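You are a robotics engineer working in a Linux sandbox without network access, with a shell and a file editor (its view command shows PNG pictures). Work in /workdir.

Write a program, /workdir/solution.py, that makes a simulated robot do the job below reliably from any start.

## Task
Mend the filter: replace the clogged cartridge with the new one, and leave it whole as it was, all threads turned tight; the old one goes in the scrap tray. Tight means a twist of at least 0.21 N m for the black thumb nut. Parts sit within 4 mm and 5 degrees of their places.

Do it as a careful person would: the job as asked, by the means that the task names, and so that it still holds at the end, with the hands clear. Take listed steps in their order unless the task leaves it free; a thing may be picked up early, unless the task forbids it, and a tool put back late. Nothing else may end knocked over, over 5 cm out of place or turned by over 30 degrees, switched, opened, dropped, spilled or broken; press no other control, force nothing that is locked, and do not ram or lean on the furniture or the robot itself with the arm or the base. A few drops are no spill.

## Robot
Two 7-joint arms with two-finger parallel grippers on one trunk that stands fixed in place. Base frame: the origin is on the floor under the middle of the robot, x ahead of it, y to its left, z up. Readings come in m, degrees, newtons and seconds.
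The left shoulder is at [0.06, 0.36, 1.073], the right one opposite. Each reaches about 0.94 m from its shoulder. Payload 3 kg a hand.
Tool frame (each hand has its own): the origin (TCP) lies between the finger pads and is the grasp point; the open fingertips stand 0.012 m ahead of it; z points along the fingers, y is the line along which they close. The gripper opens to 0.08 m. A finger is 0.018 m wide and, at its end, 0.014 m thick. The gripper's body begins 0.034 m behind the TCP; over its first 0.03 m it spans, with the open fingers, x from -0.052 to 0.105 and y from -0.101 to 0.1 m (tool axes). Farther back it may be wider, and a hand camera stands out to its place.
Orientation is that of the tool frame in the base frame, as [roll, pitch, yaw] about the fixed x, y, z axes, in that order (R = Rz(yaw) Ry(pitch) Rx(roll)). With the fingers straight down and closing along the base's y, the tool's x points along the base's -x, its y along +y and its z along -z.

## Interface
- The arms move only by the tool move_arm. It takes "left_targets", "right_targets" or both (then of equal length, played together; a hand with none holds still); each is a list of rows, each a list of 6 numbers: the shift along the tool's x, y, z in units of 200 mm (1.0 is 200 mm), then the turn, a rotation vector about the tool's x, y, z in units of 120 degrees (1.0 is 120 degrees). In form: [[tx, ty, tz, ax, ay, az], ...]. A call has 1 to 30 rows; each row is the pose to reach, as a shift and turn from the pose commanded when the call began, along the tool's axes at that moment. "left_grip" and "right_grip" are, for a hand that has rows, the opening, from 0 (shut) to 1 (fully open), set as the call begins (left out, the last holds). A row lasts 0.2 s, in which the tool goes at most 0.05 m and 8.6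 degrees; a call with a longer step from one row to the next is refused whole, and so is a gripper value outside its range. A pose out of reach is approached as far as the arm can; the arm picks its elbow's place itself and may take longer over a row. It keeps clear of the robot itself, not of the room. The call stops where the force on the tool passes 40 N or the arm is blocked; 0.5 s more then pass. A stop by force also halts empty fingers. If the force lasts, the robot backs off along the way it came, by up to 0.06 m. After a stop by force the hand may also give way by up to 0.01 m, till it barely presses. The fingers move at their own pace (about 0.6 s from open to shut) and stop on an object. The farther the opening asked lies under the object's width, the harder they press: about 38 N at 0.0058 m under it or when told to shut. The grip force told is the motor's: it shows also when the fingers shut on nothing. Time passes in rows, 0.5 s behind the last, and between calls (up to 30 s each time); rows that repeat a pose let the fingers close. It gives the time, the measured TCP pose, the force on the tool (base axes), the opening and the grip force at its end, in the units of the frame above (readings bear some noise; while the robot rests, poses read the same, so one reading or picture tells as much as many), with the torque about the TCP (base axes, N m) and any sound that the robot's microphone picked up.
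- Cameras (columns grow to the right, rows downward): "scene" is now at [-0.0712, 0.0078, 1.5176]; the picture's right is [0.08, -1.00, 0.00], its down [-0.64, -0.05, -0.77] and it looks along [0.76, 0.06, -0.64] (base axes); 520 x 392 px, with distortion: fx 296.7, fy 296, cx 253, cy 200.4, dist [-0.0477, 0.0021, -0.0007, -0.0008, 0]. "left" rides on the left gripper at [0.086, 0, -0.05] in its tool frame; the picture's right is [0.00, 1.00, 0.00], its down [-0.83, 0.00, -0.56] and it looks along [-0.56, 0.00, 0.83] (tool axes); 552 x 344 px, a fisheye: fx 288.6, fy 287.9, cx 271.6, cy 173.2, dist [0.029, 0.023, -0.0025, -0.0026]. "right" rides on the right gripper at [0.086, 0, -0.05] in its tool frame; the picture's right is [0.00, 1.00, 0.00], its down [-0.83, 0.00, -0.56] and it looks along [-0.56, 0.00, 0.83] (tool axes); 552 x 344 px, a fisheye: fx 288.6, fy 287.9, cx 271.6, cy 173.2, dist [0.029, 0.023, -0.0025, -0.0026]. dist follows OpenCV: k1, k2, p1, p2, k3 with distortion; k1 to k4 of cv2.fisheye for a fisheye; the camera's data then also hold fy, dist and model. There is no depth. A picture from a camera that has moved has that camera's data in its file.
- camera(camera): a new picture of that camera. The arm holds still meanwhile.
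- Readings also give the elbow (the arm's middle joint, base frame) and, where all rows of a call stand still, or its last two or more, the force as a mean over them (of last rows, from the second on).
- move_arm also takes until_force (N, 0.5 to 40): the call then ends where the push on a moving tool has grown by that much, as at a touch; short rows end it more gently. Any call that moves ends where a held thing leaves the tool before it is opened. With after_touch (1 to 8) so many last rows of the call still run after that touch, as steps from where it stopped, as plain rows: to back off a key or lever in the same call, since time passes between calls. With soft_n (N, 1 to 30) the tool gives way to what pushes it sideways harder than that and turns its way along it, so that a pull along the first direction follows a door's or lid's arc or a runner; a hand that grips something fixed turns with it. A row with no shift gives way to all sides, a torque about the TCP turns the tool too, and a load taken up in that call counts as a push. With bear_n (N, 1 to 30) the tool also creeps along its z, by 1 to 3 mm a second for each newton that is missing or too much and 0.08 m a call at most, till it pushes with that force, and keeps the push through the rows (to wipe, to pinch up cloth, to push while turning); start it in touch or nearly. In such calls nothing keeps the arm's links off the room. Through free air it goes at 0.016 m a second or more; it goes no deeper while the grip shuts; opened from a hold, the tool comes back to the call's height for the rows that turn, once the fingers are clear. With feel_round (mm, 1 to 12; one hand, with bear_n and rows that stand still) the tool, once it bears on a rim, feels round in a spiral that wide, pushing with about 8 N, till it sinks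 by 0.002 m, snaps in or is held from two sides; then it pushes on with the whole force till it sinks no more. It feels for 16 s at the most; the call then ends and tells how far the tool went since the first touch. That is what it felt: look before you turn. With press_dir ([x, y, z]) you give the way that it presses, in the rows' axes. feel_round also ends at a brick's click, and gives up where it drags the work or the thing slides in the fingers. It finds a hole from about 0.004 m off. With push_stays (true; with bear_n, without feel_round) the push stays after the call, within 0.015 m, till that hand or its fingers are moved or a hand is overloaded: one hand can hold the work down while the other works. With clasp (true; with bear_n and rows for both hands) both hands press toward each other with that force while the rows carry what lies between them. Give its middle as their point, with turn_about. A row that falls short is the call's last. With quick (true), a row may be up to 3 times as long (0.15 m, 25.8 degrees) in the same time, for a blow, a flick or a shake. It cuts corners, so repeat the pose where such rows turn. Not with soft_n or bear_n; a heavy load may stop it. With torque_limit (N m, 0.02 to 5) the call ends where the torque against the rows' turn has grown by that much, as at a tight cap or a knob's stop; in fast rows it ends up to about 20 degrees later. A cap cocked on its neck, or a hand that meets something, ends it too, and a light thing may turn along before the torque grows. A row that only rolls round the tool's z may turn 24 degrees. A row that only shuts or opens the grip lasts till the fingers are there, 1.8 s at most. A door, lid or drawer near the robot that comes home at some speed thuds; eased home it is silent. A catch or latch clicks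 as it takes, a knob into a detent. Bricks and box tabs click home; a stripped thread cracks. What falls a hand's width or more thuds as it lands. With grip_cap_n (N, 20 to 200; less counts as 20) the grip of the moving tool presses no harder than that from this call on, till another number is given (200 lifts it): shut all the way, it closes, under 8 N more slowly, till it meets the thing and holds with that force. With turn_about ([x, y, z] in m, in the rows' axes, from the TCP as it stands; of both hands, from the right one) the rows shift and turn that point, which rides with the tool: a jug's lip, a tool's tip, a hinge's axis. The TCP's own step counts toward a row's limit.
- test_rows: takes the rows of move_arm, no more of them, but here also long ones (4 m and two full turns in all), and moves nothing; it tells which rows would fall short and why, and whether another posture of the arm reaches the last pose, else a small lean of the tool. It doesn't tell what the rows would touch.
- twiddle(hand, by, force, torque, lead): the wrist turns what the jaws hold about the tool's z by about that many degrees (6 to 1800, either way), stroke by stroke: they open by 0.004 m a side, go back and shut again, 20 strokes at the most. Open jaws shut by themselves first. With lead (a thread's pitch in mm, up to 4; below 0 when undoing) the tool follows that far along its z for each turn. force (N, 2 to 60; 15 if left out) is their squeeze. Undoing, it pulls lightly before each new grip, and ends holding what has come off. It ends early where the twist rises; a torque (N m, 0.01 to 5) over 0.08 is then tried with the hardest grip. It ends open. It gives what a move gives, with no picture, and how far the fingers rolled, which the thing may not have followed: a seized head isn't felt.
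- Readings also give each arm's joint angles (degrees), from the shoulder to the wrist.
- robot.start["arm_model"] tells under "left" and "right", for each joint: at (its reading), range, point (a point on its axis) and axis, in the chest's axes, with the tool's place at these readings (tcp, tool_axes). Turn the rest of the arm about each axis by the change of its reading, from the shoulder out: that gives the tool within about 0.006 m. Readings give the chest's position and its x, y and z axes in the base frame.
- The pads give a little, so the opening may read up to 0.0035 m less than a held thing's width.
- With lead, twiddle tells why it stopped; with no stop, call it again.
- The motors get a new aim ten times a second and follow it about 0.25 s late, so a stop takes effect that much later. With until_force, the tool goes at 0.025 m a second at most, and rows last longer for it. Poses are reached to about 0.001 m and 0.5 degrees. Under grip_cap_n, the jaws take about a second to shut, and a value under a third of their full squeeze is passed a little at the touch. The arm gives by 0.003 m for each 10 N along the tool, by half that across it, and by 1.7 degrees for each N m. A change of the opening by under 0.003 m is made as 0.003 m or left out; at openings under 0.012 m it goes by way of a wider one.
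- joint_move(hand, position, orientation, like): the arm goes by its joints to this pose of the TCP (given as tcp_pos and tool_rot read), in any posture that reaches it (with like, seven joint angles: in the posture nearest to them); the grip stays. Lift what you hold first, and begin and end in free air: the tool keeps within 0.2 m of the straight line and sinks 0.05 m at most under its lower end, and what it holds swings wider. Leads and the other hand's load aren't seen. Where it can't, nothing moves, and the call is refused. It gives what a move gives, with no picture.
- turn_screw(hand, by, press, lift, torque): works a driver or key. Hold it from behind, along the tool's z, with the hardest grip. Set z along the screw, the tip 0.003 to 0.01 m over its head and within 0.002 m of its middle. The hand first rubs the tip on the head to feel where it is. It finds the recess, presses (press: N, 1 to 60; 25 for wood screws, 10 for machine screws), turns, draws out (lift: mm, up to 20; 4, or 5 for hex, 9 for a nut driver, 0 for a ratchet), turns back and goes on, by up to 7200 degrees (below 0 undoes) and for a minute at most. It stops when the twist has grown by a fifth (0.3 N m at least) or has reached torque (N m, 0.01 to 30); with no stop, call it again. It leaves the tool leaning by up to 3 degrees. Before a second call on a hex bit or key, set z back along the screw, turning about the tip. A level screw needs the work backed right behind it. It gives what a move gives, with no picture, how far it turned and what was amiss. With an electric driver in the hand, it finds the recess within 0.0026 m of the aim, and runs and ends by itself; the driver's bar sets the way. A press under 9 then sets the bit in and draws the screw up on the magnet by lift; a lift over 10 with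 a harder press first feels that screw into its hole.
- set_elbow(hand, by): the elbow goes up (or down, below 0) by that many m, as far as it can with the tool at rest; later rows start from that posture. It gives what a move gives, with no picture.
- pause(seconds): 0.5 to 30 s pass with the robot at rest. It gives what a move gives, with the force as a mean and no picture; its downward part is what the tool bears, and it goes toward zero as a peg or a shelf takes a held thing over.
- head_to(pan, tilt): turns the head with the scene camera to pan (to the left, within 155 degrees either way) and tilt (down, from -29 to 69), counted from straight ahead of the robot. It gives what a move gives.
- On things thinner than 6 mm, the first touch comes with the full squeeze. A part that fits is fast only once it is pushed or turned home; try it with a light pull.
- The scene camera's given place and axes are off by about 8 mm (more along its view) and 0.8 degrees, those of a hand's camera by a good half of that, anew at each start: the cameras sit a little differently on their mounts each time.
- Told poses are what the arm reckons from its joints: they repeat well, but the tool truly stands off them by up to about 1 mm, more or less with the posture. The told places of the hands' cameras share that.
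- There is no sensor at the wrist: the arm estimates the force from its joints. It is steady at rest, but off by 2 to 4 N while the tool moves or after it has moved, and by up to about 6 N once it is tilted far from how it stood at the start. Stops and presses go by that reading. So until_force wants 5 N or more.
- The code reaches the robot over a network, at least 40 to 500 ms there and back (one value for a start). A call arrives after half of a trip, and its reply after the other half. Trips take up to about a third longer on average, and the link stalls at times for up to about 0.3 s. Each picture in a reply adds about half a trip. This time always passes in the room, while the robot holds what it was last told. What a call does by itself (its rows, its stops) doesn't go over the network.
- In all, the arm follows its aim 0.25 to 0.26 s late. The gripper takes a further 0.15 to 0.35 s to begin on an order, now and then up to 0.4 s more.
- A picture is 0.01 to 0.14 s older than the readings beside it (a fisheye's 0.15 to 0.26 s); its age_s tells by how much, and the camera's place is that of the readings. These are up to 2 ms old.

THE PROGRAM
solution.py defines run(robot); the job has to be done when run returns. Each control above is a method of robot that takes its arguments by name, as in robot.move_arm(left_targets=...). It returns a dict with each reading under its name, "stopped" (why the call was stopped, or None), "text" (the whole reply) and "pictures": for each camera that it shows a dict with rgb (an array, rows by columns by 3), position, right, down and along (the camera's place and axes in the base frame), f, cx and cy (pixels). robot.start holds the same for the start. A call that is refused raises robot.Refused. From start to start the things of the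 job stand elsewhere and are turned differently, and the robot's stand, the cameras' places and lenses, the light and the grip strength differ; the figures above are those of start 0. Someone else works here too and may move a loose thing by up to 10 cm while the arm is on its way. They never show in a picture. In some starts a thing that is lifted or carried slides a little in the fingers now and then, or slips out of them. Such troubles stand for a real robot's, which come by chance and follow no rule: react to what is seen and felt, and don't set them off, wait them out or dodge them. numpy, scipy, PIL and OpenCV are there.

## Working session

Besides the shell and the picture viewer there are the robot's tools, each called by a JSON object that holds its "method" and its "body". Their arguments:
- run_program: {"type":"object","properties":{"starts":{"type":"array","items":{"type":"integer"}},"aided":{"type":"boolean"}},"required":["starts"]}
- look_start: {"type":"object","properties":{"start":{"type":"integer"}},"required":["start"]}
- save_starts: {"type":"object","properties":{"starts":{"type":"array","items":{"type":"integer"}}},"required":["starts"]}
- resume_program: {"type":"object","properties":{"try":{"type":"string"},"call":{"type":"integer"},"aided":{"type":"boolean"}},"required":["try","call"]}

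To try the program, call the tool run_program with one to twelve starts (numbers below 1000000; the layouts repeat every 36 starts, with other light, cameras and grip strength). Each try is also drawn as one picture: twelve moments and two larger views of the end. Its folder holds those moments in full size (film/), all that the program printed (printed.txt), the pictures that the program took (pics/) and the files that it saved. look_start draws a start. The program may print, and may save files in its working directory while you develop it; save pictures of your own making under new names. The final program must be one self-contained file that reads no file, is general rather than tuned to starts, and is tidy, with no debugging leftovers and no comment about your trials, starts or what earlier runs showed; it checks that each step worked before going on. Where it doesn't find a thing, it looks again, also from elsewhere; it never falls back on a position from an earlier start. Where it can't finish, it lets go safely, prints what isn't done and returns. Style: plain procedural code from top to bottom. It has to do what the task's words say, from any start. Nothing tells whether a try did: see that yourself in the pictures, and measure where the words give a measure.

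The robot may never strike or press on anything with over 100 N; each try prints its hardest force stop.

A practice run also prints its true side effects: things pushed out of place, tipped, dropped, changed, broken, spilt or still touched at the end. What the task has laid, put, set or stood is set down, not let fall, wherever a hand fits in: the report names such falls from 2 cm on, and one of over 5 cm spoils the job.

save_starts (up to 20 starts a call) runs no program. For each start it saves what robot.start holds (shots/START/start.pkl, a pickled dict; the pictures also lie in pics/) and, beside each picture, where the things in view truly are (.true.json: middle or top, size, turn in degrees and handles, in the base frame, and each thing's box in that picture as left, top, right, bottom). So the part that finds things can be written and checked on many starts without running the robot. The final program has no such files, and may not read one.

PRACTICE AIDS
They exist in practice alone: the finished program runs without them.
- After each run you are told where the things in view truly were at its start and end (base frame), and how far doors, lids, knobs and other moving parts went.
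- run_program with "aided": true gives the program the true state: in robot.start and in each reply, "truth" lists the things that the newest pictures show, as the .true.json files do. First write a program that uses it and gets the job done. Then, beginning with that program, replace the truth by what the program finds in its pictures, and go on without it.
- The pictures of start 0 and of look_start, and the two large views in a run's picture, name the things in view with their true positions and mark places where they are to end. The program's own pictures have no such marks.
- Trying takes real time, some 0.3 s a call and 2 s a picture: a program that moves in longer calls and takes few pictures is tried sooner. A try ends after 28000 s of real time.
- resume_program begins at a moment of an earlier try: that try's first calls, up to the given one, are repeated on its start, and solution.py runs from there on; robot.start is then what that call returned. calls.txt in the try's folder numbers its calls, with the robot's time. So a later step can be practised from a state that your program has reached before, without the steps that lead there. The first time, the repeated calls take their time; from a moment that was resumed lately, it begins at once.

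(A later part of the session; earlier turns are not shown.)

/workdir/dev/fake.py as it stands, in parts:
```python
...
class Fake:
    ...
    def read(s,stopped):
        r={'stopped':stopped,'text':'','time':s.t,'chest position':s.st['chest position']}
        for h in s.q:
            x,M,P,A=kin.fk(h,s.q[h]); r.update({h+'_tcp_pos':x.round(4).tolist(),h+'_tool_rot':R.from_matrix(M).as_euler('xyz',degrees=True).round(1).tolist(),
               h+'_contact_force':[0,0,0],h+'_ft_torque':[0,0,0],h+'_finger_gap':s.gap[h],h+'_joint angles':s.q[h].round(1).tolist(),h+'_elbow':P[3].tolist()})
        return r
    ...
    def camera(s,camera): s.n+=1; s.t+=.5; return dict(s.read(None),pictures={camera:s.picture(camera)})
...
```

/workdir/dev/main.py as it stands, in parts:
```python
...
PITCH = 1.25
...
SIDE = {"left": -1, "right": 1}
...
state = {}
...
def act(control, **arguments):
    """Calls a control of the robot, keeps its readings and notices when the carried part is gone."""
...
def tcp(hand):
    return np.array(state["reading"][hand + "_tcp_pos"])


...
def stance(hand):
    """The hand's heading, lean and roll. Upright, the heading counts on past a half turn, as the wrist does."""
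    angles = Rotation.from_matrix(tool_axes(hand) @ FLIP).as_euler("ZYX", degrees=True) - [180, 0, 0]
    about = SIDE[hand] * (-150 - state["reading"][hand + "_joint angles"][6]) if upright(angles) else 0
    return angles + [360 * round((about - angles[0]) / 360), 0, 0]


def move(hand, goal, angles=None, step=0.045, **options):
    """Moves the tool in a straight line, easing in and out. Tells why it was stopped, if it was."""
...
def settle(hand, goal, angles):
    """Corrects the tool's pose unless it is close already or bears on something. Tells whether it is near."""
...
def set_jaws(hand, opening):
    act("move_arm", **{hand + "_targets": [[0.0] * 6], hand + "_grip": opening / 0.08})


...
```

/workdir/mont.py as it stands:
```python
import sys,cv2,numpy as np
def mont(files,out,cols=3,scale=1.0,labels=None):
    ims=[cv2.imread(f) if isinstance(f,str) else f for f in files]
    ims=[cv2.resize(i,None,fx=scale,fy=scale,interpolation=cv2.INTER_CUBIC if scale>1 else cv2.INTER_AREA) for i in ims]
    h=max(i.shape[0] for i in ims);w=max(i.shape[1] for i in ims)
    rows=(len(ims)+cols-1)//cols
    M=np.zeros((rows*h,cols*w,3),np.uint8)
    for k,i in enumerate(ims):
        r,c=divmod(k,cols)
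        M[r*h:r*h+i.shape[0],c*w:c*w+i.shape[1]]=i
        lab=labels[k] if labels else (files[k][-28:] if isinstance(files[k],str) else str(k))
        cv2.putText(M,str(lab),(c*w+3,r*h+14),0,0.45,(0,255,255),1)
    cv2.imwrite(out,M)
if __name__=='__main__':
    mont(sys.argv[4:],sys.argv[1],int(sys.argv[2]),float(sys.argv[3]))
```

```bash
cd /workdir && ls runs/014_start103/pics | tail -5; python3 lg.py 014_start103 f 268 306 | cut -c1-170; python3 lg.py 014_start74 n 55 66 | cut -c1-170;  python3 lg.py 014_start93 n 90 101 | cut -c1-170
```

```text
301_left.png
305_left.json
305_left.png
311_left.json
311_left.png
  #268 joint_move L position=(0.480,0.440,1.110) orientation=(180.000,0.000,180.000) like=(-8,-23,-2,136) t=636 [0.4803 0.4399 1.1097] h180.1 l0.1 gap54.4 Tz-0.19 F [-2,1
  #269 mv L rows=1 grip=0.675 t=637 [0.4800 0.4399 1.1098] h180.0 l0.2 gap54.4 Tz-0.19 F [-2,1,2] J [-9,-22,-2,136,-1,66,-10]
  #270 mv L rows=17 t=641 [0.7659 0.0496 1.0453] h200.0 l-0.1 gap54.4 Tz-0.14 F [0,-1,2] J [18,49,12,49,-9,83,47]
  #272 cam left   = spot base [0.7671 0.0494 0.8675]  err(1.1 -0.6)
  #273 mv L rows=17 t=647 [0.7669 0.0493 1.0449] h110.1 l-0.2 gap54.4 Tz-0.28 F [0,-1,2] J [13,51,23,48,-18,84,-40]
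  #274 mv L rows=17 t=651 [0.7660 0.0501 1.0442] h20.1 l-0.1 gap54.4 Tz-0.25 F [-1,-1,0] J [8,53,33,48,-26,85,-128]
  #276 cam left   = spot base [0.7667 0.0496 0.8675]  err(0.7 -0.4)
  #277 mv L rows=14 t=656 [0.7672 0.0492 1.0443] h89.8 l0.1 gap54.4 Tz-0.10 F [-1,-1,2] J [13,51,23,47,-18,84,-60]
  #278 mv L rows=2 uf=12 t=658 [0.7669 0.0498 1.0064] h89.8 l0.1 gap54.4 Tz-0.04 F [-1,0,3] J [10,51,27,54,-21,79,-59]
  #279 mv L rows=1 t=659 [0.7668 0.0496 1.0077] h90.2 l0.1 gap54.4 Tz-0.05 F [0,0,3] J [10,51,27,54,-21,79,-58]
  #280 mv L rows=1 t=660 [0.7668 0.0495 1.0067] h90.2 l-0.4 gap54.4 Tz-0.21 F [0,0,3] J [9,51,27,55,-21,78,-58]
  #282 cam left   = fit base [0.7664 0.0498 0.8675] r65.33 err(0.4 -0.2)
 #283 twiddle L by=720 force=20 torque=0.200 lead=1.250 t=716 [0.7663 0.0503 1.0031] h90.0 l-0.7 gap47.6 Tz-0.17 F [0,-1,2] J [15,49,16,56,-11,76,-62]  fingers rolled: 72
 #284 twiddle L by=720 force=20 torque=0.200 lead=1.250 t=770 [0.7665 0.0506 0.9997] h89.2 l-1.2 gap47.6 Tz-0.10 F [-1,-1,2] J [16,49,14,56,-9,76,-64]  fingers rolled: 72
 #285 twiddle L by=720 force=20 torque=0.200 lead=1.250 t=826 [0.7665 0.0502 0.9974] h88.7 l-1.3 gap47.6 Tz-0.01 F [-1,-1,2] J [16,49,13,55,-9,76,-64]  fingers rolled: 72
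 #286 twiddle L by=720 force=20 torque=0.200 lead=1.250 t=840 [0.7665 0.0503 0.9972] h74.1 l-1.6 gap47.6 Tz-0.08 F [-2,-1,2] J [15,49,15,56,-10,76,-78] STOP:the twist at 
 > withstands left
  #287 mv L rows=10 t=842 [0.7671 0.0490 0.9972] h124.8 l-0.2 gap47.6 Tz-0.15 F [-1,0,1] J [20,49,7,56,-6,76,-29]
  #288 mv L rows=1 grip=0.000 t=844 [0.7672 0.0492 0.9972] h125.2 l-0.2 gap30.9 Tz-0.27 F [-3,0,2] J [20,49,7,56,-5,75,-29]
  #289 mv L rows=4 t=845 [0.7671 0.0491 0.9972] h120.4 l-0.2 gap30.9 Tz-0.09 F [-7,1,4] J [19,49,8,56,-6,75,-34]
  #290 mv L rows=4 t=847 [0.7669 0.0488 0.9971] h115.2 l-0.2 gap30.9 Tz0.07 F [-3,-2,2] J [19,49,9,56,-7,75,-38]
  #291 mv L rows=4 t=848 [0.7664 0.0489 0.9970] h110.2 l-0.2 gap30.9 Tz0.12 F [-2,-4,3] J [18,49,10,56,-7,75,-43]
  #292 mv L rows=4 t=850 [0.7664 0.0492 0.9970] h105.6 l-0.2 gap30.9 Tz0.27 F [-8,-2,4] J [18,49,10,56,-8,76,-48]
  #293 mv L rows=4 t=851 [0.7664 0.0494 0.9973] h100.6 l-0.1 gap30.9 Tz0.21 F [-4,-3,2] J [18,49,11,56,-8,76,-52]
  #294 mv L rows=4 t=853 [0.7664 0.0490 0.9973] h95.6 l0.0 gap30.9 Tz-0.03 F [-10,0,4] J [17,49,12,56,-9,76,-57]
  #295 mv L rows=4 t=854 [0.7663 0.0487 0.9970] h90.4 l0.1 gap30.9 Tz0.12 F [-9,0,4] J [17,49,12,55,-10,76,-62]
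  #296 mv L rows=4 t=856 [0.7661 0.0490 0.9971] h85.4 l0.2 gap30.9 Tz-0.04 F [-9,-1,5] J [17,49,13,55,-10,76,-67]
  #297 mv L rows=4 t=857 [0.7659 0.0492 0.9971] h80.3 l0.0 gap30.3 Tz0.04 F [-2,-3,2] J [16,49,14,56,-11,76,-72]
  #298 mv L rows=4 t=858 [0.7659 0.0496 0.9971] h75.5 l0.0 gap30.3 Tz0.17 F [-7,0,4] J [16,49,15,56,-11,76,-76]
  #299 mv L rows=4 t=860 [0.7663 0.0502 0.9972] h70.6 l0.0 gap30.3 Tz0.10 F [-7,2,4] J [15,50,15,56,-12,76,-81]
  #300 mv L rows=4 t=861 [0.7669 0.0509 0.9968] h65.6 l0.1 gap30.3 Tz0.01 F [-4,6,3] J [15,50,16,56,-12,76,-86]
  #301 mv L rows=4 t=863 [0.7669 0.0505 0.9968] h60.7 l0.1 gap30.6 Tz0.20 F [1,2,2] J [15,50,17,56,-13,76,-91]
  #302 mv L rows=4 t=864 [0.7669 0.0500 0.9970] h55.8 l0.2 gap30.9 Tz0.21 F [-6,5,3] J [14,50,17,56,-14,76,-95]
 < withstands True
 #303 mv L rows=1 grip=0.675 t=866 [0.7670 0.0500 0.9970] h55.8 l0.2 gap54.1 Tz-0.14 F [-2,0,1] J [14,50,17,56,-14,76,-95]
 #304 mv L rows=1 grip=0.675 t=867 [0.7670 0.0500 0.9970] h55.8 l0.2 gap54.1 Tz-0.14 F [-2,0,1] J [14,50,17,56,-14,76,-95]
 #305 mv L rows=3 t=869 [0.7670 0.0494 1.0418] h55.3 l0.1 gap54.1 Tz-0.08 F [-2,-1,1] J [15,50,18,48,-14,83,-96]
< tighten True
#306 mv L rows=24 t=874 [0.4820 0.4420 1.1091] h179.8 l-0.1 gap54.1 Tz-0.13 F [-1,-1,2] J [-12,-22,0,136,0,66,-11]
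END t=874
  #55 mv R rows=3 t=299 [0.7662 -0.0503 1.0283] h39.7 l0.3 gap31.3 Tz-0.21 F [-1,0,-1]
 > park
  = parking_place nut [0.7964 -0.3200 0.8680]
  > set_down [0.7964 -0.3200 0.8680]
   #56 mv R rows=15 t=305 [0.7821 -0.1849 1.0283] h-36.5 l0.3 gap31.3 Tz0.05 F [0,1,1]
   #57 mv R rows=15 t=309 [0.7964 -0.3204 1.0278] h-113.0 l-0.2 gap31.3 Tz-0.06 F [-1,0,0]
   #58 mv R rows=5 t=311 [0.7972 -0.3204 0.8956] h-113.1 l0.1 gap31.3 Tz-0.10 F [1,0,2]
   #59 mv R rows=2 uf=9 t=313 [0.7961 -0.3194 0.8647] h-113.0 l0.1 gap31.3 Tz-0.04 F [1,-1,4]
   #60 mv R rows=1 grip=0.675 t=314 [0.7963 -0.3194 0.8634] h-113.1 l0.2 gap54.3 Tz0.01 F [0,0,1]
   #61 mv R rows=3 t=315 [0.7958 -0.3190 0.9089] h-113.1 l0.2 gap54.3 Tz-0.11 F [0,-1,-1]
  < set_down True
 < park True
> carry housing park
 > take housing right 0.015
  #62 mv R rows=14 t=317 [0.7582 -0.3305 0.9313] h-120.3 l0.0 gap54.3 Tz-0.19 F [-1,0,0] STOP:r5 the force on the tool passed its limit at 40 N (the readings are from aft
  #63 mv R rows=12 uf=12 t=332 [0.4810 -0.4409 1.1105] h-179.8 l0.0 gap54.3 Tz-0.08 F [0,0,-1]
  #64 joint_move R position=(0.520,-0.440,1.110) orientation=(180.000,-57.000,-36.000) like=(-9,-29,-1,154) t=334 [0.5203 -0.4399 1.1102] h-35.9 l57.1 gap54.3  F [0,-2,1]
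  #65 mv R rows=1 grip=0.988 t=336 [0.5203 -0.4399 1.1103] h-36.1 l57.1 gap79.1  F [0,-2,1]
  #66 mv R rows=16 t=340 [0.7618 -0.0493 1.0340] h-3.0 l56.7 gap79.1  F [0,0,1]
  #91 cam left   = fit disc [0.7157 -0.0490 0.9780] r20.78 err(-0.3 1.0)
  = fit base [0.7158 -0.0491 0.8675] r65.38 err(-0.2 0.9)
  #92 mv L rows=1 grip=0.000 t=372 [0.7138 -0.0492 0.9831] h-5.0 l49.8 gap40.7  F [1,-1,1]
 < take True
 > lift
  #93 mv L rows=6 t=373 [0.7142 -0.0483 1.0310] h-5.0 l49.8 gap40.7  F [0,-1,0]
 > park
  = parking_place disc [0.6411 0.0558 0.8620]
  > set_down [0.6411 0.0558 0.8620]
   #94 mv L rows=5 t=376 [0.6390 0.0561 1.0306] h-12.5 l50.0 gap40.7  F [2,0,0]
   #95 mv L rows=5 t=378 [0.6383 0.0545 0.8977] h-12.9 l50.2 gap40.7  F [0,-2,1]
   #96 mv L rows=2 uf=9 t=380 [0.6390 0.0560 0.8669] h-12.4 l50.2 gap40.7  F [-1,-1,5]
   #97 mv L rows=1 grip=0.787 t=381 [0.6391 0.0563 0.8652] h-12.4 l50.1 gap62.7  F [-1,0,3] STOP:r1 the force on the tool passed its limit at 40 N (the readings are from 
   #98 mv L rows=3 t=382 [0.6384 0.0562 0.9098] h-12.4 l50.1 gap62.7  F [0,-2,2]
  < set_down True
 < park True
> carry block park
 > take block left 0.015
  #99 mv L rows=15 t=386 [0.5199 0.4403 1.1107] h36.2 l56.9 gap62.7  F [2,-1,-1]
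  #100 mv L rows=1 grip=0.787 t=387 [0.5201 0.4400 1.1106] h36.1 l57.0 gap62.7  F [2,-1,-1]
  #101 mv L rows=18 t=391 [0.7169 -0.0486 1.0330] h-5.0 l56.6 gap62.7  F [2,0,2]
```

```bash
cd /workdir && python3 lg.py 014_start90 n 133 156 | cut -c1-130; python3 lg.py 014_start90 n 184 262 | grep -v "rows=1 t=" | cut -c1-130
```

```text
  #133 mv L rows=1 grip=0.787 t=428 [0.5197 0.4399 1.1102] h35.8 l56.8 gap63.0  F [-2,2,-2]
  #134 mv L rows=18 t=433 [0.7158 -0.0500 1.0345] h0.7 l57.1 gap63.0  F [-1,1,0]
  #136 cam left   = spot base [0.7162 -0.0495 0.8675]  err(0.2 0.5)
  #137 mv L rows=1 t=435 [0.7160 -0.0495 1.0347] h0.7 l57.2 gap63.0  F [-1,2,0]
  #138 mv L rows=4 uf=14 t=440 [0.7162 -0.0501 0.9145] h1.9 l57.1 gap63.0  F [1,1,-1]
  #139 mv L rows=1 t=441 [0.7161 -0.0493 0.9147] h1.1 l56.6 gap63.0  F [2,1,-1]
  #141 cam left   = fit old [0.7158 -0.0499 0.9260] r21.01 err(-0.2 0.1)
  = fit base None
  #142 mv L rows=1 grip=0.787 t=443 [0.7161 -0.0493 0.9148] h1.1 l56.6 gap63.0  F [2,1,-1]
  #143 mv L rows=6 t=445 [0.7155 -0.0495 1.0294] h0.8 l56.6 gap63.0  F [0,2,-1]
 < take False
 > take old left 0.015
  #144 mv L rows=18 t=449 [0.5201 0.4400 1.1088] h36.2 l57.0 gap63.0  F [-3,3,0]
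  #145 mv L rows=1 grip=0.787 t=450 [0.5202 0.4397 1.1088] h36.2 l57.0 gap63.0  F [-3,3,0]
  #146 mv L rows=18 t=454 [0.7178 -0.0491 1.0325] h1.0 l57.1 gap63.0  F [0,2,1]
  #148 cam left   = spot base [0.7161 -0.0496 0.8675]  err(0.1 0.4)
  #149 mv L rows=1 t=456 [0.7154 -0.0489 1.0338] h1.1 l57.1 gap63.0  F [1,1,0]
  #150 mv L rows=4 uf=14 t=462 [0.7162 -0.0497 0.9154] h1.1 l57.1 gap63.0  F [-1,1,0]
  #152 cam left   = fit old [0.7157 -0.0495 0.9260] r21.02 err(-0.3 0.5)
  = fit base None
  #153 mv L rows=1 grip=0.787 t=464 [0.7163 -0.0496 0.9156] h1.1 l57.1 gap63.0  F [-1,1,0]
  #154 mv L rows=6 t=466 [0.7168 -0.0496 1.0290] h0.9 l56.6 gap63.0  F [0,0,0]
 < take False
 > take old left 0.015
  #155 mv L rows=18 t=470 [0.5203 0.4402 1.1089] h36.0 l57.4 gap63.0  F [-2,2,-1]
  #156 mv L rows=1 grip=0.787 t=471 [0.5205 0.4400 1.1090] h36.0 l57.4 gap63.0  F [-2,2,-1]
  #184 mv R rows=4 t=521 [0.8698 -0.3170 1.1101] h-266.2 l-0.1 gap63.0 Tz0.00 F [0,-2,1]
  #185 mv R rows=6 t=523 [0.8703 -0.3166 0.9361] h-265.8 l-0.2 gap63.0 Tz0.04 F [1,1,-1]
  #187 cam right   = spot new [0.8697 -0.3157 0.9020]  err(-0.3 0.3)
  #189 mv R rows=2 uf=14 t=527 [0.8693 -0.3152 0.8909] h-265.9 l-0.2 gap63.0 Tz0.07 F [2,0,1]
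  #193 cam right   = fit new None
  #194 mv R rows=1 grip=0.787 t=531 [0.8694 -0.3153 0.8907] h-265.9 l-0.1 gap63.0 Tz0.06 F [1,-1,-1]
  #195 mv R rows=3 t=532 [0.8692 -0.3153 0.9356] h-265.9 l-0.1 gap63.0 Tz-0.12 F [-1,-1,0]
 < take False
 > take new right 0.015
  #196 mv R rows=6 t=534 [0.8687 -0.3153 1.1103] h-265.9 l-0.1 gap63.0 Tz-0.04 F [1,0,-2]
  #197 mv R rows=4 t=536 [0.7590 -0.3211 1.1097] h-266.0 l-0.1 gap63.0 Tz-0.02 F [1,-1,-2]
  #198 mv R rows=17 t=540 [0.3707 -0.4445 1.1097] h-179.9 l-0.2 gap63.0 Tz0.04 F [2,0,-1]
  #199 mv R rows=4 t=541 [0.4801 -0.4401 1.1099] h-180.0 l0.4 gap63.0 Tz-0.02 F [0,0,-1]
  #200 mv R rows=1 grip=0.787 t=542 [0.4800 -0.4402 1.1099] h-180.0 l0.3 gap63.0 Tz0.01 F [0,1,0]
  #201 mv R rows=4 t=544 [0.3701 -0.4454 1.1099] h-180.1 l0.2 gap63.0 Tz-0.04 F [0,-1,-1]
  #202 mv R rows=17 t=548 [0.7603 -0.3225 1.1109] h-266.2 l-0.2 gap63.0 Tz-0.11 F [0,0,0]
  #203 mv R rows=4 t=549 [0.8694 -0.3155 1.1087] h-266.1 l-0.1 gap63.0 Tz0.02 F [-1,0,-1]
  #204 mv R rows=6 t=551 [0.8698 -0.3156 0.9377] h-265.6 l-0.2 gap63.0 Tz0.04 F [1,-1,1]
  #206 cam right   = spot new [0.8695 -0.3157 0.9020]  err(-0.5 0.3)
  #208 mv R rows=2 uf=14 t=556 [0.8695 -0.3157 0.8914] h-266.1 l-0.2 gap63.0 Tz0.06 F [3,0,1]
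  #210 cam right   = fit new None
  #211 mv R rows=1 grip=0.787 t=558 [0.8697 -0.3157 0.8905] h-266.1 l-0.2 gap63.0 Tz0.05 F [2,0,0]
  #212 mv R rows=3 t=559 [0.8697 -0.3158 0.9362] h-266.2 l-0.1 gap63.0 Tz0.09 F [0,-1,0]
 < take False
 > take new right 0.015
  #213 mv R rows=6 t=561 [0.8684 -0.3157 1.1091] h-266.2 l-0.1 gap63.0 Tz0.09 F [1,0,-1]
  #214 mv R rows=4 t=562 [0.7596 -0.3216 1.1100] h-266.2 l-0.2 gap63.0 Tz0.10 F [2,0,-1]
  #215 mv R rows=17 t=566 [0.3708 -0.4466 1.1104] h-180.1 l-0.2 gap63.0 Tz-0.05 F [0,-1,-1]
  #216 mv R rows=4 t=568 [0.4802 -0.4402 1.1099] h-179.7 l0.4 gap63.0 Tz-0.03 F [0,0,-1]
  #217 mv R rows=1 grip=0.787 t=570 [0.4801 -0.4402 1.1099] h-179.7 l0.4 gap63.0 Tz-0.04 F [0,0,-1]
  #218 mv R rows=4 t=572 [0.3704 -0.4448 1.1093] h-179.7 l0.2 gap63.0 Tz-0.04 F [0,-1,0]
  #219 mv R rows=17 t=576 [0.7599 -0.3228 1.1095] h-265.8 l0.1 gap63.0 Tz0.05 F [0,0,-1]
  #220 mv R rows=4 t=577 [0.8697 -0.3155 1.1105] h-266.2 l-0.3 gap63.0 Tz0.02 F [0,0,1]
  #221 mv R rows=6 t=579 [0.8702 -0.3166 0.9372] h-266.3 l-0.4 gap63.0 Tz0.03 F [0,0,1]
  #223 cam right   = spot new [0.8697 -0.3157 0.9020]  err(-0.3 0.3)
  #225 mv R rows=2 uf=14 t=584 [0.8692 -0.3162 0.8908] h-266.3 l-0.3 gap63.0 Tz0.04 F [0,1,1]
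  #228 cam right   = fit new None
  #229 mv R rows=1 grip=0.787 t=586 [0.8693 -0.3155 0.8913] h-265.8 l0.1 gap63.0 Tz0.05 F [0,0,0]
  #230 mv R rows=3 t=588 [0.8697 -0.3156 0.9362] h-265.8 l0.2 gap63.0 Tz-0.01 F [2,0,-2]
 < take False
 > take new right 0.015
  #231 mv R rows=6 t=590 [0.8687 -0.3144 1.1104] h-265.8 l0.2 gap63.0 Tz-0.01 F [0,0,-1]
  #232 mv R rows=4 t=591 [0.7598 -0.3223 1.1093] h-265.8 l0.1 gap63.0 Tz0.06 F [-1,-2,0]
  #233 mv R rows=17 t=595 [0.3702 -0.4452 1.1122] h-180.1 l0.1 gap63.0 Tz-0.06 F [0,1,0]
  #234 mv R rows=4 t=597 [0.4804 -0.4399 1.1094] h-180.1 l0.2 gap63.0 Tz0.02 F [0,0,0]
  #235 mv R rows=1 grip=0.787 t=598 [0.4802 -0.4398 1.1097] h-180.2 l0.1 gap63.0 Tz0.02 F [0,0,0]
  #236 mv R rows=4 t=599 [0.3701 -0.4458 1.1097] h-180.2 l0.0 gap63.0 Tz0.00 F [1,0,1]
  #237 mv R rows=17 t=603 [0.7590 -0.3190 1.1078] h-265.6 l-0.2 gap63.0 Tz0.02 F [1,0,0]
  #238 mv R rows=4 t=606 [0.8700 -0.3164 1.1110] h-266.0 l-0.2 gap63.0 Tz-0.01 F [1,0,1]
  #239 mv R rows=6 t=607 [0.8699 -0.3157 0.9373] h-266.1 l-0.2 gap63.0 Tz0.04 F [0,1,-1]
  #241 cam right   = spot new [0.8695 -0.3157 0.9020]  err(-0.5 0.3)
  #243 mv R rows=2 uf=14 t=613 [0.8699 -0.3158 0.8917] h-266.0 l-0.2 gap63.0 Tz0.12 F [0,0,1]
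  #247 cam right   = fit new [0.8695 -0.3153 0.9020] r20.87 err(-0.5 0.7)
  TRUTH new [0.8700 -0.3160 0.8760] -> [0.8730 -0.3160 0.8780] tilt 7
  #248 mv R rows=1 grip=0.000 t=618 [0.8704 -0.3155 0.8968] h-266.1 l0.1 gap41.6 Tz0.00 F [0,0,8]
 < take True
 > lift
  #249 mv R rows=2 t=619 [0.8698 -0.3161 0.9062] h-266.0 l0.1 gap40.3 Tz-0.03 F [1,-1,-1]
 > park
  = parking_place new [0.6862 -0.2448 0.9020]
  > set_down [0.6862 -0.2448 0.9020]
   #251 mv R rows=2 t=622 [0.8204 -0.3192 0.9265] h-266.0 l0.1 gap40.3 Tz0.04 F [1,0,-1]
   #252 mv R rows=26 t=628 [0.6360 -0.2480 0.9261] h-130.9 l0.0 gap40.3 Tz0.00 F [0,0,-1]
   #253 mv R rows=2 t=629 [0.6857 -0.2451 0.9268] h-130.9 l0.0 gap40.3 Tz0.02 F [-1,1,-1]
   #254 mv R rows=2 uf=9 t=631 [0.6868 -0.2452 0.8968] h-130.9 l0.0 gap40.3 Tz0.02 F [-1,-1,4]
   #255 mv R rows=1 grip=0.787 t=632 [0.6868 -0.2450 0.8954] h-130.9 l-0.3 gap63.3 Tz0.03 F [0,1,0]
   #256 mv R rows=3 t=634 [0.6864 -0.2450 0.9406] h-131.0 l-0.3 gap63.3 Tz0.01 F [0,0,0]
  < set_down True
 < park True
 > take new right 0.004
  #257 mv R rows=12 t=637 [0.4804 -0.4387 1.1117] h-180.1 l0.2 gap63.3 Tz0.06 F [3,0,-1]
  #258 joint_move R position=(0.520,-0.440,1.110) orientation=(180.000,-57.000,-36.000) like=(-9,-29,-1,154) t=640 [0.5205 -0.4401
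  #259 mv R rows=1 grip=0.787 t=641 [0.5200 -0.4398 1.1098] h-35.9 l57.1 gap63.3  F [1,1,-1]
  #260 mv R rows=11 t=644 [0.6874 -0.2443 0.9367] h-10.6 l57.0 gap63.3  F [0,0,-2]
  #262 cam right   = spot new [0.6892 -0.2444 0.9020]  err(0.2 -0.4)
```

```bash
cd /workdir && python3 lg.py 014_start90 f 242 249 | cut -c1-170; cat pic.py | head -30; python3 pic.py 2 1.3 014_start90:141 193 228 247
```

```text
  #242 mv R rows=1 t=610 [0.8696 -0.3149 0.9358] h-266.1 l-0.3 gap63.0 Tz0.09 F [0,-1,1] J [-4,52,11,64,-11,53,94]
  #243 mv R rows=2 uf=14 t=613 [0.8699 -0.3158 0.8917] h-266.0 l-0.2 gap63.0 Tz0.12 F [0,0,1] J [-4,55,11,64,-11,50,94]
  #244 mv R rows=1 t=613 [0.8686 -0.3157 0.8897] h-266.0 l-0.2 gap63.0 Tz0.05 F [-1,0,0] J [-4,55,10,64,-11,50,94]
  #245 mv R rows=1 t=614 [0.8707 -0.3158 0.8918] h-266.0 l-0.2 gap63.0 Tz-0.05 F [1,0,-2] J [-4,56,10,63,-11,50,94]
  #247 cam right   = fit new [0.8695 -0.3153 0.9020] r20.87 err(-0.5 0.7)
  TRUTH new [0.8700 -0.3160 0.8760] -> [0.8730 -0.3160 0.8780] tilt 7
  #248 mv R rows=1 grip=0.000 t=618 [0.8704 -0.3155 0.8968] h-266.1 l0.1 gap41.6 Tz0.00 F [0,0,8] J [-4,55,11,63,-11,50,94]
 < take True
 > lift
  #249 mv R rows=2 t=619 [0.8698 -0.3161 0.9062] h-266.0 l0.1 gap40.3 Tz-0.03 F [1,-1,-1] J [-4,54,11,64,-10,51,94]
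 > park
  = parking_place new [0.6862 -0.2448 0.9020]
  > set_down [0.6862 -0.2448 0.9020]
import sys,glob,re,json,cv2,numpy as np
from mont import mont
def pics(run):
    calls=[int(m[1]) for l in open(f'runs/{run}/log.txt') if (m:=re.match(r' *#(\d+) cam',l))]
    files=[f for f in sorted(glob.glob(f'runs/{run}/pics/*.png'),key=lambda f:int(f.split('/')[-1].split('_')[0])) if '/000_' not in f]
    return dict(zip(calls,files))
def load(f):
    d=json.load(open(f[:-4]+'.json')); d={k:(np.array(v) if isinstance(v,list) else v) for k,v in d.items()}
    d['rgb']=cv2.imread(f)[...,::-1].copy(); return d
if __name__=='__main__':
    # pic.py cols scale run:call ...
    F=[];L=[]
    for a in sys.argv[3:]:
        if ':' in a: run,a=a.split(':')
        F.append(pics(run)[int(a)]); L.append(f'{run}#{a}')
    mont(F,'m1.png',int(sys.argv[1]),float(sys.argv[2]),L)
```

View /workdir/m1.png

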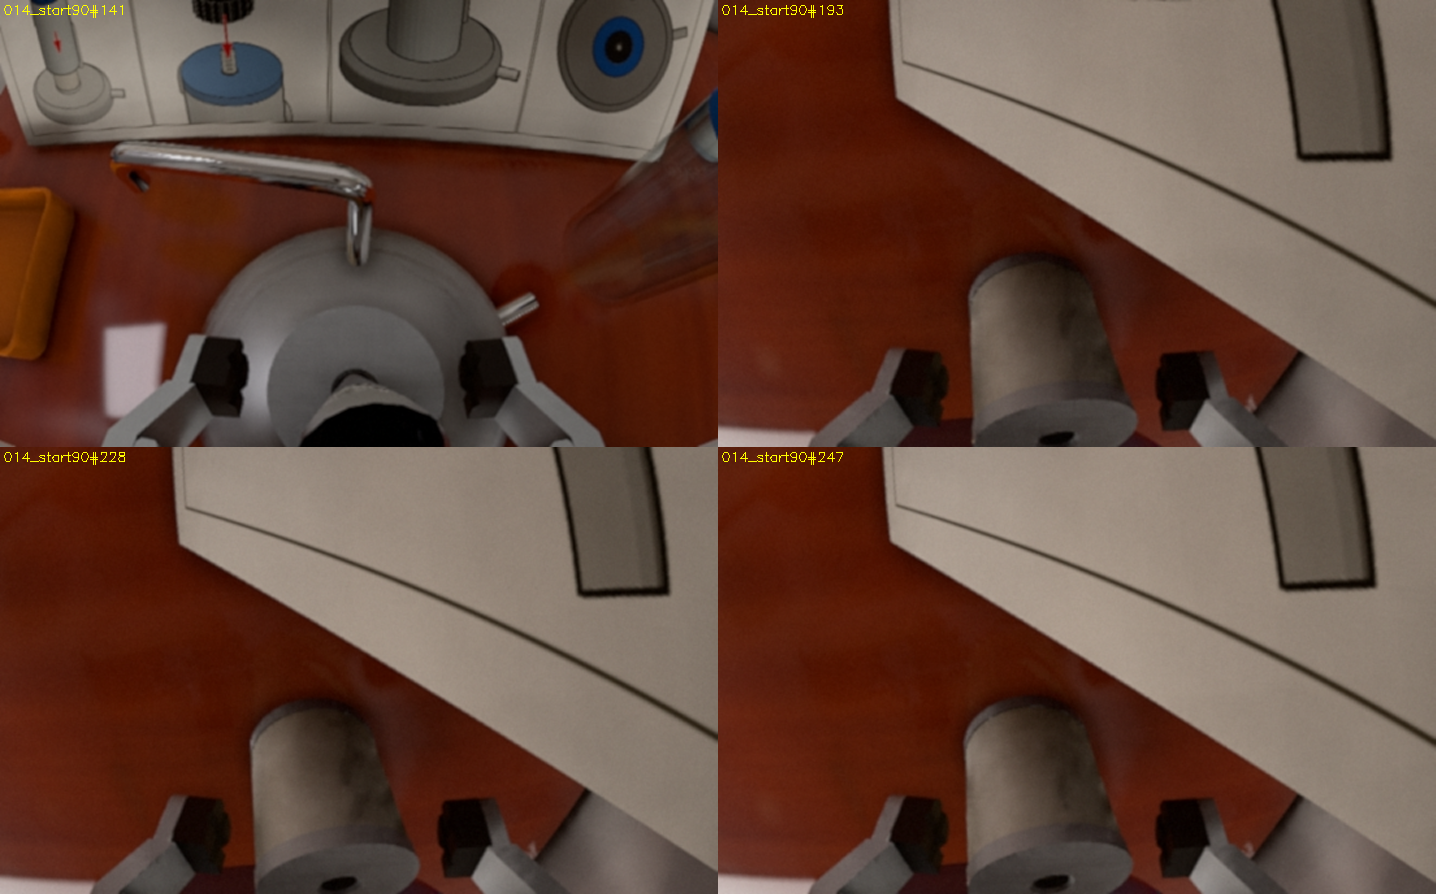

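```bash
cd /workdir && python3 lg.py 014_start79 n 250 270 | cut -c1-150; python3 lg.py 014_start95 n 252 270 | cut -c1-150;  python3 lg.py 014_start85 n 264 275 | cut -c1-150; python3 lg.py 014_start72 n 229 239 | cut -c1-150
```

```text
  #250 mv R rows=2 t=604 [0.6242 -0.1266 0.8832] h7.4 l50.0 gap30.6  F [0,-1,-1]
 > thread_on
  > aim_at_rod [-1.7148 50.0000 0.0000]
   #251 mv R rows=5 t=606 [0.6243 -0.1260 1.0286] h7.4 l50.0 gap30.6  F [0,-1,-2]
   #252 mv R rows=3 t=608 [0.6684 -0.0498 1.0287] h-1.1 l50.1 gap30.6  F [1,0,-1]
   #254 cam right    = fit nut [0.6687 -0.0501 1.0286] r16.74 err(-1.3 -0.1)
   = fit base [0.7154 -0.0504 0.8675] r65.38 err(-0.6 -0.4)
   #255 mv R rows=4 t=611 [0.7144 -0.0505 1.0250] h-2.2 l50.2 gap30.6  F [0,-1,-2]
   #256 mv R rows=1 t=611 [0.7139 -0.0497 1.0174] h-1.8 l49.9 gap30.6  F [0,-1,-1]
  < aim_at_rod True
  #257 mv R rows=1 uf=7 t=613 [0.7142 -0.0498 1.0097] h-1.6 l50.0 gap30.6  F [0,-1,-1] STOP:r1 force
  #258 mv R rows=1 uf=10 t=614 [0.7142 -0.0498 1.0097] h-1.5 l50.1 gap30.6  F [-1,-1,8]
  #259 mv R rows=3 bear_n=7 feel_round=4 press_dir=(-0.767,-0.002,0.641) t=617 [0.7142 -0.0498 1.0097] h-1.4 l50.2 gap30.6  F [-1,-1,-1] STOP:r3 it sa
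  #260 mv R rows=1 uf=10 t=618 [0.7141 -0.0498 1.0097] h-1.5 l50.3 gap30.2  F [-1,-1,-1] STOP:r1 force
  #261 mv R rows=1 uf=10 t=620 [0.7141 -0.0498 1.0097] h-1.6 l50.3 gap30.2  F [-1,-1,-1] STOP:r1 force
  #262 mv R rows=3 bear_n=7 feel_round=4 press_dir=(-0.769,-0.003,0.639) t=637 [0.7139 -0.0496 1.0095] h-2.6 l50.2 gap30.2  F [6,5,3]
  #263 mv R rows=1 uf=10 t=638 [0.7139 -0.0496 1.0094] h-2.0 l50.3 gap30.2  F [1,1,-1] STOP:r1 force
  #264 mv R rows=1 grip=0.675 t=639 [0.7139 -0.0496 1.0093] h-2.0 l50.3 gap54.4  F [0,0,-2]
  #265 mv R rows=3 t=640 [0.7140 -0.0495 1.0539] h-2.0 l50.2 gap54.4  F [1,0,-2]
  #267 cam right   = spot base [0.7153 -0.0502 0.8675]  err(-0.7 -1.2)
 < thread_on True
> tighten right
 > reach_nut right 1.010
  #268 mv R rows=15 t=645 [0.5207 -0.4407 1.1098] h-35.6 l57.1 gap54.4  F [0,0,-2]
  #269 joint_move R position=(0.480,-0.440,1.110) orientation=(180.000,0.000,180.000) like=(-8,-23,-2,136) t=648 [0.4799 -0.4395 1.1104] h-180.0 l-0.1
  #270 mv R rows=1 grip=0.675 t=649 [0.4799 -0.4398 1.1103] h-179.9 l0.0 gap54.4 Tz-0.07 F [1,0,-1]
   #252 mv R rows=4 t=675 [0.6690 -0.0487 1.0277] h-1.3 l50.1 gap30.4  F [-1,0,0]
   #254 cam right    = fit nut [0.6697 -0.0485 1.0287] r16.96 err(-1.3 -0.5)
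   = fit base [0.7162 -0.0503 0.8675] r65.54 err(0.2 -0.3)
   #255 mv R rows=4 t=679 [0.7145 -0.0506 1.0239] h-2.2 l49.9 gap30.4  F [-3,-1,-1]
   #256 mv R rows=1 t=680 [0.7145 -0.0500 1.0174] h-1.6 l49.8 gap30.4  F [-1,-1,1]
  < aim_at_rod True
  #257 mv R rows=1 uf=7 t=682 [0.7135 -0.0502 1.0099] h-1.5 l49.9 gap30.4  F [-1,-1,0] STOP:r1 force
  #258 mv R rows=1 uf=10 t=683 [0.7135 -0.0502 1.0099] h-1.7 l49.9 gap30.4  F [-1,-1,-1] STOP:r1 force
  #259 mv R rows=3 bear_n=7 feel_round=4 press_dir=(-0.765,0.000,0.644) t=701 [0.7135 -0.0501 1.0098] h-3.4 l50.1 gap30.4  F [6,3,7]
  #260 mv R rows=1 uf=10 t=702 [0.7135 -0.0502 1.0098] h-2.4 l50.3 gap30.4  F [5,3,17]
  #261 mv R rows=1 uf=10 t=703 [0.7135 -0.0502 1.0098] h-1.8 l50.1 gap30.4  F [1,3,0] STOP:r1 force
  #262 mv R rows=3 bear_n=7 feel_round=4 press_dir=(-0.767,0.001,0.641) t=720 [0.7133 -0.0500 1.0096] h-5.6 l49.9 gap30.4  F [-7,-6,7]
  #263 mv R rows=1 uf=10 t=722 [0.7133 -0.0501 1.0096] h-2.7 l49.9 gap30.4  F [0,-1,1] STOP:r1 force
  #264 mv R rows=1 grip=0.675 t=723 [0.7133 -0.0501 1.0095] h-2.7 l49.9 gap54.4  F [0,0,1]
  #265 mv R rows=3 t=725 [0.7137 -0.0506 1.0544] h-2.7 l49.9 gap54.4  F [-1,-2,-1]
  #267 cam right   = spot base [0.7162 -0.0504 0.8675]  err(0.2 -0.4)
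 < thread_on True
> tighten right
 > reach_nut right 1.010
  #268 mv R rows=15 t=731 [0.5214 -0.4405 1.1097] h-36.0 l56.8 gap54.4  F [-2,-1,1]
  #269 joint_move R position=(0.480,-0.440,1.110) orientation=(180.000,0.000,180.000) like=(-8,-23,-2,136) t=734 [0.4805 -0.4402 1.1103] h-179.9 l0.2 
  #270 mv R rows=1 grip=0.675 t=735 [0.4802 -0.4402 1.1105] h-180.0 l0.1 gap54.4 Tz0.09 F [-1,0,0]
   #264 mv L rows=4 t=620 [0.7142 0.0998 1.0245] h5.5 l50.1 gap30.8  F [0,1,4]
   #265 mv L rows=1 t=621 [0.7143 0.0998 1.0166] h5.6 l50.1 gap30.8  F [1,1,3]
   #266 mv L rows=1 t=622 [0.7131 0.1002 1.0169] h5.0 l49.8 gap30.8  F [1,0,3]
   #267 mv L rows=1 t=623 [0.7143 0.0990 1.0168] h5.0 l49.7 gap30.8  F [1,0,3]
  < aim_at_rod True
  #268 mv L rows=1 uf=7 t=624 [0.7140 0.0987 1.0156] h5.6 l50.2 gap30.8  F [1,0,4] STOP:r1 force
  #269 mv L rows=1 uf=10 t=625 [0.7133 0.0996 1.0089] h5.2 l49.9 gap30.8  F [1,2,5] STOP:r1 force
  #270 mv L rows=3 bear_n=7 feel_round=4 press_dir=(-0.765,0.002,0.644) t=643 [0.7133 0.0997 1.0088] h3.2 l49.5 gap30.6  F [-1,4,11]
  #271 mv L rows=1 uf=10 t=644 [0.7133 0.0997 1.0087] h3.8 l50.2 gap30.6  F [-1,5,19]
  #272 mv L rows=1 uf=10 t=645 [0.7132 0.0998 1.0082] h4.9 l50.2 gap30.8  F [0,2,4] STOP:r1 force
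  #273 mv L rows=1 grip=0.675 t=646 [0.7135 0.0986 1.0084] h4.3 l49.7 gap53.8  F [0,1,3]
  #274 mv L rows=3 t=647 [0.7131 0.0992 1.0534] h4.3 l49.6 gap53.8  F [0,0,3]
   #229 cam right    = fit housing [0.6582 -0.0225 1.1204] r29.23 err(-0.8 -0.5)
   = fit base [0.7544 -0.0250 0.8675] r65.26 err(0.4 -1.0)
   #230 mv R rows=8 t=607 [0.7519 -0.0241 1.1038] h-0.8 l56.9 gap57.2  F [-2,-3,-3]
   #231 mv R rows=1 t=608 [0.7518 -0.0246 1.0969] h-1.4 l56.9 gap57.2  F [-1,-3,-2]
   #232 mv R rows=1 t=610 [0.7523 -0.0249 1.0961] h-0.9 l56.9 gap57.2  F [-2,-3,-2]
  < aim_at_rod True
  #233 mv R rows=5 uf=7 t=615 [0.7527 -0.0241 0.9862] h-0.9 l56.9 gap57.2  F [-2,-2,-2] STOP:r5 force
  #234 mv R rows=1 uf=10 t=617 [0.7517 -0.0242 0.9703] h-1.7 l57.2 gap57.2  F [-4,-3,-4] STOP:r1 force
  #235 mv R rows=3 bear_n=7 feel_round=4 press_dir=(-0.841,0.003,0.542) t=634 [0.7501 -0.0244 0.9665] h-1.9 l57.2 gap57.2  F [7,-3,4]
  #236 mv R rows=1 uf=10 t=635 [0.7500 -0.0246 0.9665] h-1.1 l57.2 gap57.2  F [6,-3,7]
  #237 mv R rows=1 grip=0.988 t=638 [0.7501 -0.0248 0.9664] h-1.1 l57.2 gap79.2  F [0,-2,-2]
  #238 mv R rows=4 t=639 [0.7471 -0.0224 1.0246] h-1.1 l56.7 gap79.2  F [-1,-3,-3]
```

```bash
cd /workdir && cat > dev/exp_tight.py <<'EOF'


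def run(robot):
    state.clear()
    state.update(robot=robot, reading=robot.start, held=None)
    hand = "right" if robot.start["right_tcp_pos"][2] < 1.03 else "left"
    out = []

    def show(tag):
        r = state["reading"]
        t = r.get("truth") or []
        t = t["things"] if isinstance(t, dict) else t
        y = " ".join("%s %s (%d %d)" % (x["name"][-4:], x.get("yaw"), *(1000 * np.array(x["centre"][:2])).round()) for x in t if "nut" in x["name"] or "base" in x["name"])
        print(tag, "(%.1f %.1f)" % tuple(1000 * tcp(hand)[:2]), "h%.0f" % stance(hand)[0], "g%.1f" % (1000 * r[hand + "_finger_gap"]), r[hand + "_ft_torque"][2], np.round(r[hand + "_contact_force"][:2]).astype(int), y, str(r["stopped"] or "")[:12], r.get("fingers rolled", ""))

    robot.camera(camera=hand)
    act("pause", seconds=0.5)
    show("start")
    if VARIANT == "twiddle":
        for tq in (0.27, 0.3, 0.33, 0.33, 0.33):
            act("twiddle", hand=hand, by=60, force=20, torque=tq, lead=PITCH)
            show("tw%.2f" % tq)
    point, angles = tcp(hand), np.array([35.0 - 90 * SIDE[hand], 0, 0])
    if VARIANT == "asis":
        point = np.array([0.7669, 0.0495, point[2]])
    move(hand, point, angles)
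    settle(hand, point, angles)
    zero = np.array(state["reading"][hand + "_contact_force"])
    set_jaws(hand, 0)
    show("shut %.0f" % state["reading"][hand + "_gripper_force"])
    for k in range(14):
        extra = {"soft_n": 2} if VARIANT == "soft" else {}
        act("move_arm", **{hand + "_targets": [[0, 0, 0, 0, 0, 5 / 120]] * 4}, **extra)
        show("%d" % k)
    set_jaws(hand, 0.045)
    show("open")
EOF
(cat dev/main.py; echo 'VARIANT="twiddle"'; cat dev/exp_tight.py) > solution.py
```

```text
(no output)
```

{"method": "resume_program", "body": {"try": "014_start103", "call": 286, "aided": true}}

```text
start 103: the program ran to its end; ended at 932 s after 24 calls; force stops 0; side effects: none; picture: runs/015_start103/film.png
truly, at the start (base frame, m): new cartridge middle [0.821, -0.136, 0.876], turned -23.0 degrees; black carbon block middle [0.766, 0.05, 0.946], turned -90.0 degrees; blue sealing disc middle [0.766, 0.05, 0.972], turned -90.0 degrees; clear filter housing middle [0.766, 0.05, 0.929], turned -90.0 degrees; black thumb nut middle [0.766, 0.05, 0.993], turned -90.0 degrees; clogged cartridge middle [0.766, 0.05, 0.9], turned -90.0 degrees; filter scrap top [0.801, 0.265, 0.854], turned -90.0 degrees; water bottle with pump middle [0.848, -0.42, 1.09], turned -90.0 degrees; scrap tray middle [0.801, 0.265, 0.863], turned -90.0 degrees; water filter base middle [0.766, 0.05, 0.925], turned -90.0 degrees
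truly, at the end (base frame, m): new cartridge middle [0.772, 0.058, 0.9], turned -13.0 degrees; black carbon block middle [0.772, 0.059, 0.946], turned -103.0 degrees; blue sealing disc middle [0.772, 0.058, 0.972], turned -106.0 degrees; clear filter housing middle [0.772, 0.059, 0.929], turned -98.0 degrees; black thumb nut middle [0.773, 0.058, 0.993], turned -47.0 degrees; clogged cartridge middle [0.8, 0.279, 0.88], turned -97.0 degrees; filter scrap top [0.801, 0.265, 0.854], turned -90.0 degrees; water filter base middle [0.773, 0.058, 0.925], turned -105.0 degrees; water filter leaflet middle [0.969, 0.092, 0.983], turned -92.0 degrees; scrap tray middle [0.801, 0.265, 0.863], turned -90.0 degrees; top beach drawer middle [0.779, 0.1, 0.704], slid to 0.0 (shut 0.0, open 0.29); water bottle with pump middle [0.848, -0.42, 1.09], turned -90.0 degrees; water bottle pump middle [0.886, -0.42, 1.365], slid to -0.0 (shut 0.0, open 0.022)
truly, parts that move: top beach drawer slides from 0 (shut) to 290 (open) mm: 0 at the start, 0 to 0 on the way, 0 at the end; second beach drawer slides from 0 (shut) to 290 (open) mm: 0 at the start, 0 to 0 on the way, 0 at the end; top table linen drawer slides from 0 (shut) to 290 (open) mm: 0 at the start, 0 to 0 on the way, 0 at the end; water bottle pump slides from 0 (shut) to 22 (open) mm: -0 at the start, -0 to -0 on the way, -0 at the end
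start (766.3 50.2) h74 g47.6 -0.08 [-2 -1]  nut -1.0 (766 50) base -90.0 (766 50)  
tw0.27 (766.4 50.5) h69 g47.6 -0.15 [-1 -1]  nut -7.0 (766 50) base -90.0 (766 50) the twist at 1.0
tw0.30 (766.8 50.7) h67 g47.6 -0.14 [-1  0]  nut -8.0 (766 50) base -90.0 (766 50) the twist at 1.0
tw0.33 (767.0 51.2) h63 g47.6 -0.1 [0 0]  nut -12.0 (766 50) base -90.0 (766 50) the twist at 2.0
tw0.33 (767.2 51.4) h60 g47.9 -0.1 [-1  0]  nut -14.0 (766 50) base -90.0 (766 50) the twist at 1.0
tw0.33 (769.1 49.7) h-1 g47.6 -0.18 [-2 -1]  nut -15.0 (766 50) base -90.0 (766 50)  60.0
shut 45 (767.5 48.5) h125 g30.6 -0.17 [-6  0]  nut -15.0 (766 50) base -90.0 (766 50)  
0 (767.7 47.7) h121 g30.3 -0.02 [-5 -2]  nut -15.0 (766 50) base -90.0 (766 50)  
1 (767.5 47.7) h116 g30.3 0.32 [ 0 -4]  nut -19.0 (766 50) base -90.0 (766 50)  
2 (767.7 48.7) h111 g30.3 0.29 [-10   1]  nut -24.0 (766 51) base -92.0 (766 52)  
3 (767.6 49.0) h106 g30.3 0.29 [-10   2]  nut -28.0 (766 52) base -93.0 (766 52)  
4 (768.4 50.2) h101 g30.3 0.1 [-5 -1]  nut -32.0 (767 53) base -95.0 (767 53)  
5 (769.3 50.8) h96 g30.3 0.36 [-5  1]  nut -36.0 (768 54) base -97.0 (768 54)  
6 (769.3 50.0) h91 g30.6 0.23 [-6  3]  nut -39.0 (769 54) base -98.0 (769 54)  
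7 (768.6 49.3) h86 g30.9 0.24 [-1 -3]  nut -39.0 (769 54) base -98.0 (769 54)  
8 (768.1 49.1) h81 g30.9 0.18 [-1 -2]  nut -40.0 (768 54) base -98.0 (769 54)  
9 (768.0 49.0) h76 g30.9 0.22 [-8 -1]  nut -40.0 (769 54) base -98.0 (769 54)  
10 (767.7 49.2) h70 g30.9 -0.08 [-11   2]  nut -41.0 (769 55) base -99.0 (769 55)  
11 (767.5 50.3) h65 g30.3 0.02 [-10   3]  nut -43.0 (770 56) base -101.0 (770 57)  
12 (768.6 51.9) h61 g30.3 0.12 [-9  3]  nut -45.0 (771 58) base -104.0 (772 58)  
13 (768.8 52.0) h56 g30.3 0.26 [-10   4]  nut -47.0 (773 58) base -105.0 (773 58)  
open (768.8 52.2) h56 g45.2 -0.16 [-2 -2]  nut -47.0 (773 58) base -105.0 (773 58)
```

```bash
cd /workdir && python3 - <<'EOF'
s=open('dev/exp_tight.py').read()
i=s.index('    if VARIANT == "twiddle":')
s=s[:i]+'''    if VARIANT == "first":
        for k in range(4):
            if act("twiddle", hand=hand, by=720, force=20, torque=0.2, lead=PITCH):
                break
        show("first")
    for tq in (0.33, 0.26, 0.26, 0.33, 0.33, 0.26, 0.26, 0.26, 0.26, 0.33):
        act("twiddle", hand=hand, by=40, force=60, torque=tq, lead=PITCH)
        show("tw%.2f t%.0f" % (tq, state["reading"]["time"]))
'''
open('dev/exp_tight.py','w').write(s)
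EOF
(cat dev/main.py; echo 'VARIANT="x"'; cat dev/exp_tight.py) > solution.py
```

```text
(no output)
```

{"method": "resume_program", "body": {"try": "014_start103", "call": 286, "aided": true}}

```text
start 103: the program ran to its end; ended at 972 s after 12 calls; force stops 0; side effects: none; picture: runs/016_start103/film.png
truly, at the start (base frame, m): new cartridge middle [0.821, -0.136, 0.876], turned -23.0 degrees; black carbon block middle [0.766, 0.05, 0.946], turned -90.0 degrees; blue sealing disc middle [0.766, 0.05, 0.972], turned -90.0 degrees; clear filter housing middle [0.766, 0.05, 0.929], turned -90.0 degrees; black thumb nut middle [0.766, 0.05, 0.993], turned -90.0 degrees; clogged cartridge middle [0.766, 0.05, 0.9], turned -90.0 degrees; filter scrap top [0.801, 0.265, 0.854], turned -90.0 degrees; water bottle with pump middle [0.848, -0.42, 1.09], turned -90.0 degrees; scrap tray middle [0.801, 0.265, 0.863], turned -90.0 degrees; water filter base middle [0.766, 0.05, 0.925], turned -90.0 degrees
truly, at the end (base frame, m): new cartridge middle [0.765, 0.05, 0.9], turned 2.0 degrees; black carbon block middle [0.764, 0.05, 0.946], turned -88.0 degrees; blue sealing disc middle [0.765, 0.049, 0.972], turned -91.0 degrees; clear filter housing middle [0.764, 0.05, 0.929], turned -83.0 degrees; black thumb nut middle [0.765, 0.05, 0.993], turned -18.0 degrees; clogged cartridge middle [0.8, 0.279, 0.88], turned -97.0 degrees; filter scrap top [0.801, 0.265, 0.854], turned -90.0 degrees; water filter base middle [0.765, 0.05, 0.925], turned -90.0 degrees; water filter leaflet middle [0.969, 0.092, 0.983], turned -92.0 degrees; scrap tray middle [0.801, 0.265, 0.863], turned -90.0 degrees; top beach drawer middle [0.779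, 0.1, 0.704], slid to 0.0 (shut 0.0, open 0.29); water bottle with pump middle [0.848, -0.42, 1.09], turned -90.0 degrees; water bottle pump middle [0.886, -0.42, 1.365], slid to -0.0 (shut 0.0, open 0.022)
truly, parts that move: top beach drawer slides from 0 (shut) to 290 (open) mm: 0 at the start, 0 to 0 on the way, 0 at the end; water bottle pump slides from 0 (shut) to 22 (open) mm: -0 at the start, -0 to -0 on the way, -0 at the end
start (766.3 50.2) h74 g47.6 -0.09 [-2 -1]  nut -1.0 (766 50) base -90.0 (766 50)  
tw0.33 t854 (766.0 50.1) h66 g47.3 -0.21 [-2  0]  nut -11.0 (766 50) base -90.0 (766 50) the twist at 2.0
tw0.26 t867 (765.9 50.4) h65 g47.3 -0.13 [-3  0]  nut -11.0 (766 50) base -90.0 (766 50) the twist at 0.0
tw0.26 t880 (765.8 50.5) h64 g47.3 -0.11 [0 0]  nut -12.0 (765 50) base -90.0 (765 50) the twist at 0.0
tw0.33 t894 (765.8 50.6) h62 g47.3 -0.15 [-1 -1]  nut -15.0 (765 50) base -90.0 (765 50) the twist at 1.0
tw0.33 t906 (766.1 50.7) h60 g47.3 -0.27 [-2  0]  nut -16.0 (765 50) base -90.0 (765 50) the twist at 0.0
tw0.26 t919 (766.0 50.9) h60 g47.3 -0.16 [-2  0]  nut -17.0 (765 50) base -90.0 (765 50) the twist at 0.0
tw0.26 t933 (766.0 51.1) h59 g47.3 -0.25 [-1  0]  nut -17.0 (765 50) base -90.0 (765 50) the twist at 0.0
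tw0.26 t946 (766.1 51.4) h59 g47.3 -0.22 [-1  0]  nut -17.0 (765 50) base -90.0 (765 50) the twist at 0.0
tw0.26 t959 (766.2 51.6) h59 g47.3 -0.15 [-2  0]  nut -17.0 (765 50) base -90.0 (765 50) the twist at 0.0
tw0.33 t972 (766.2 51.7) h57 g47.3 -0.21 [-1  0]  nut -18.0 (765 50) base -90.0 (765 50) the twist at 1.0
```

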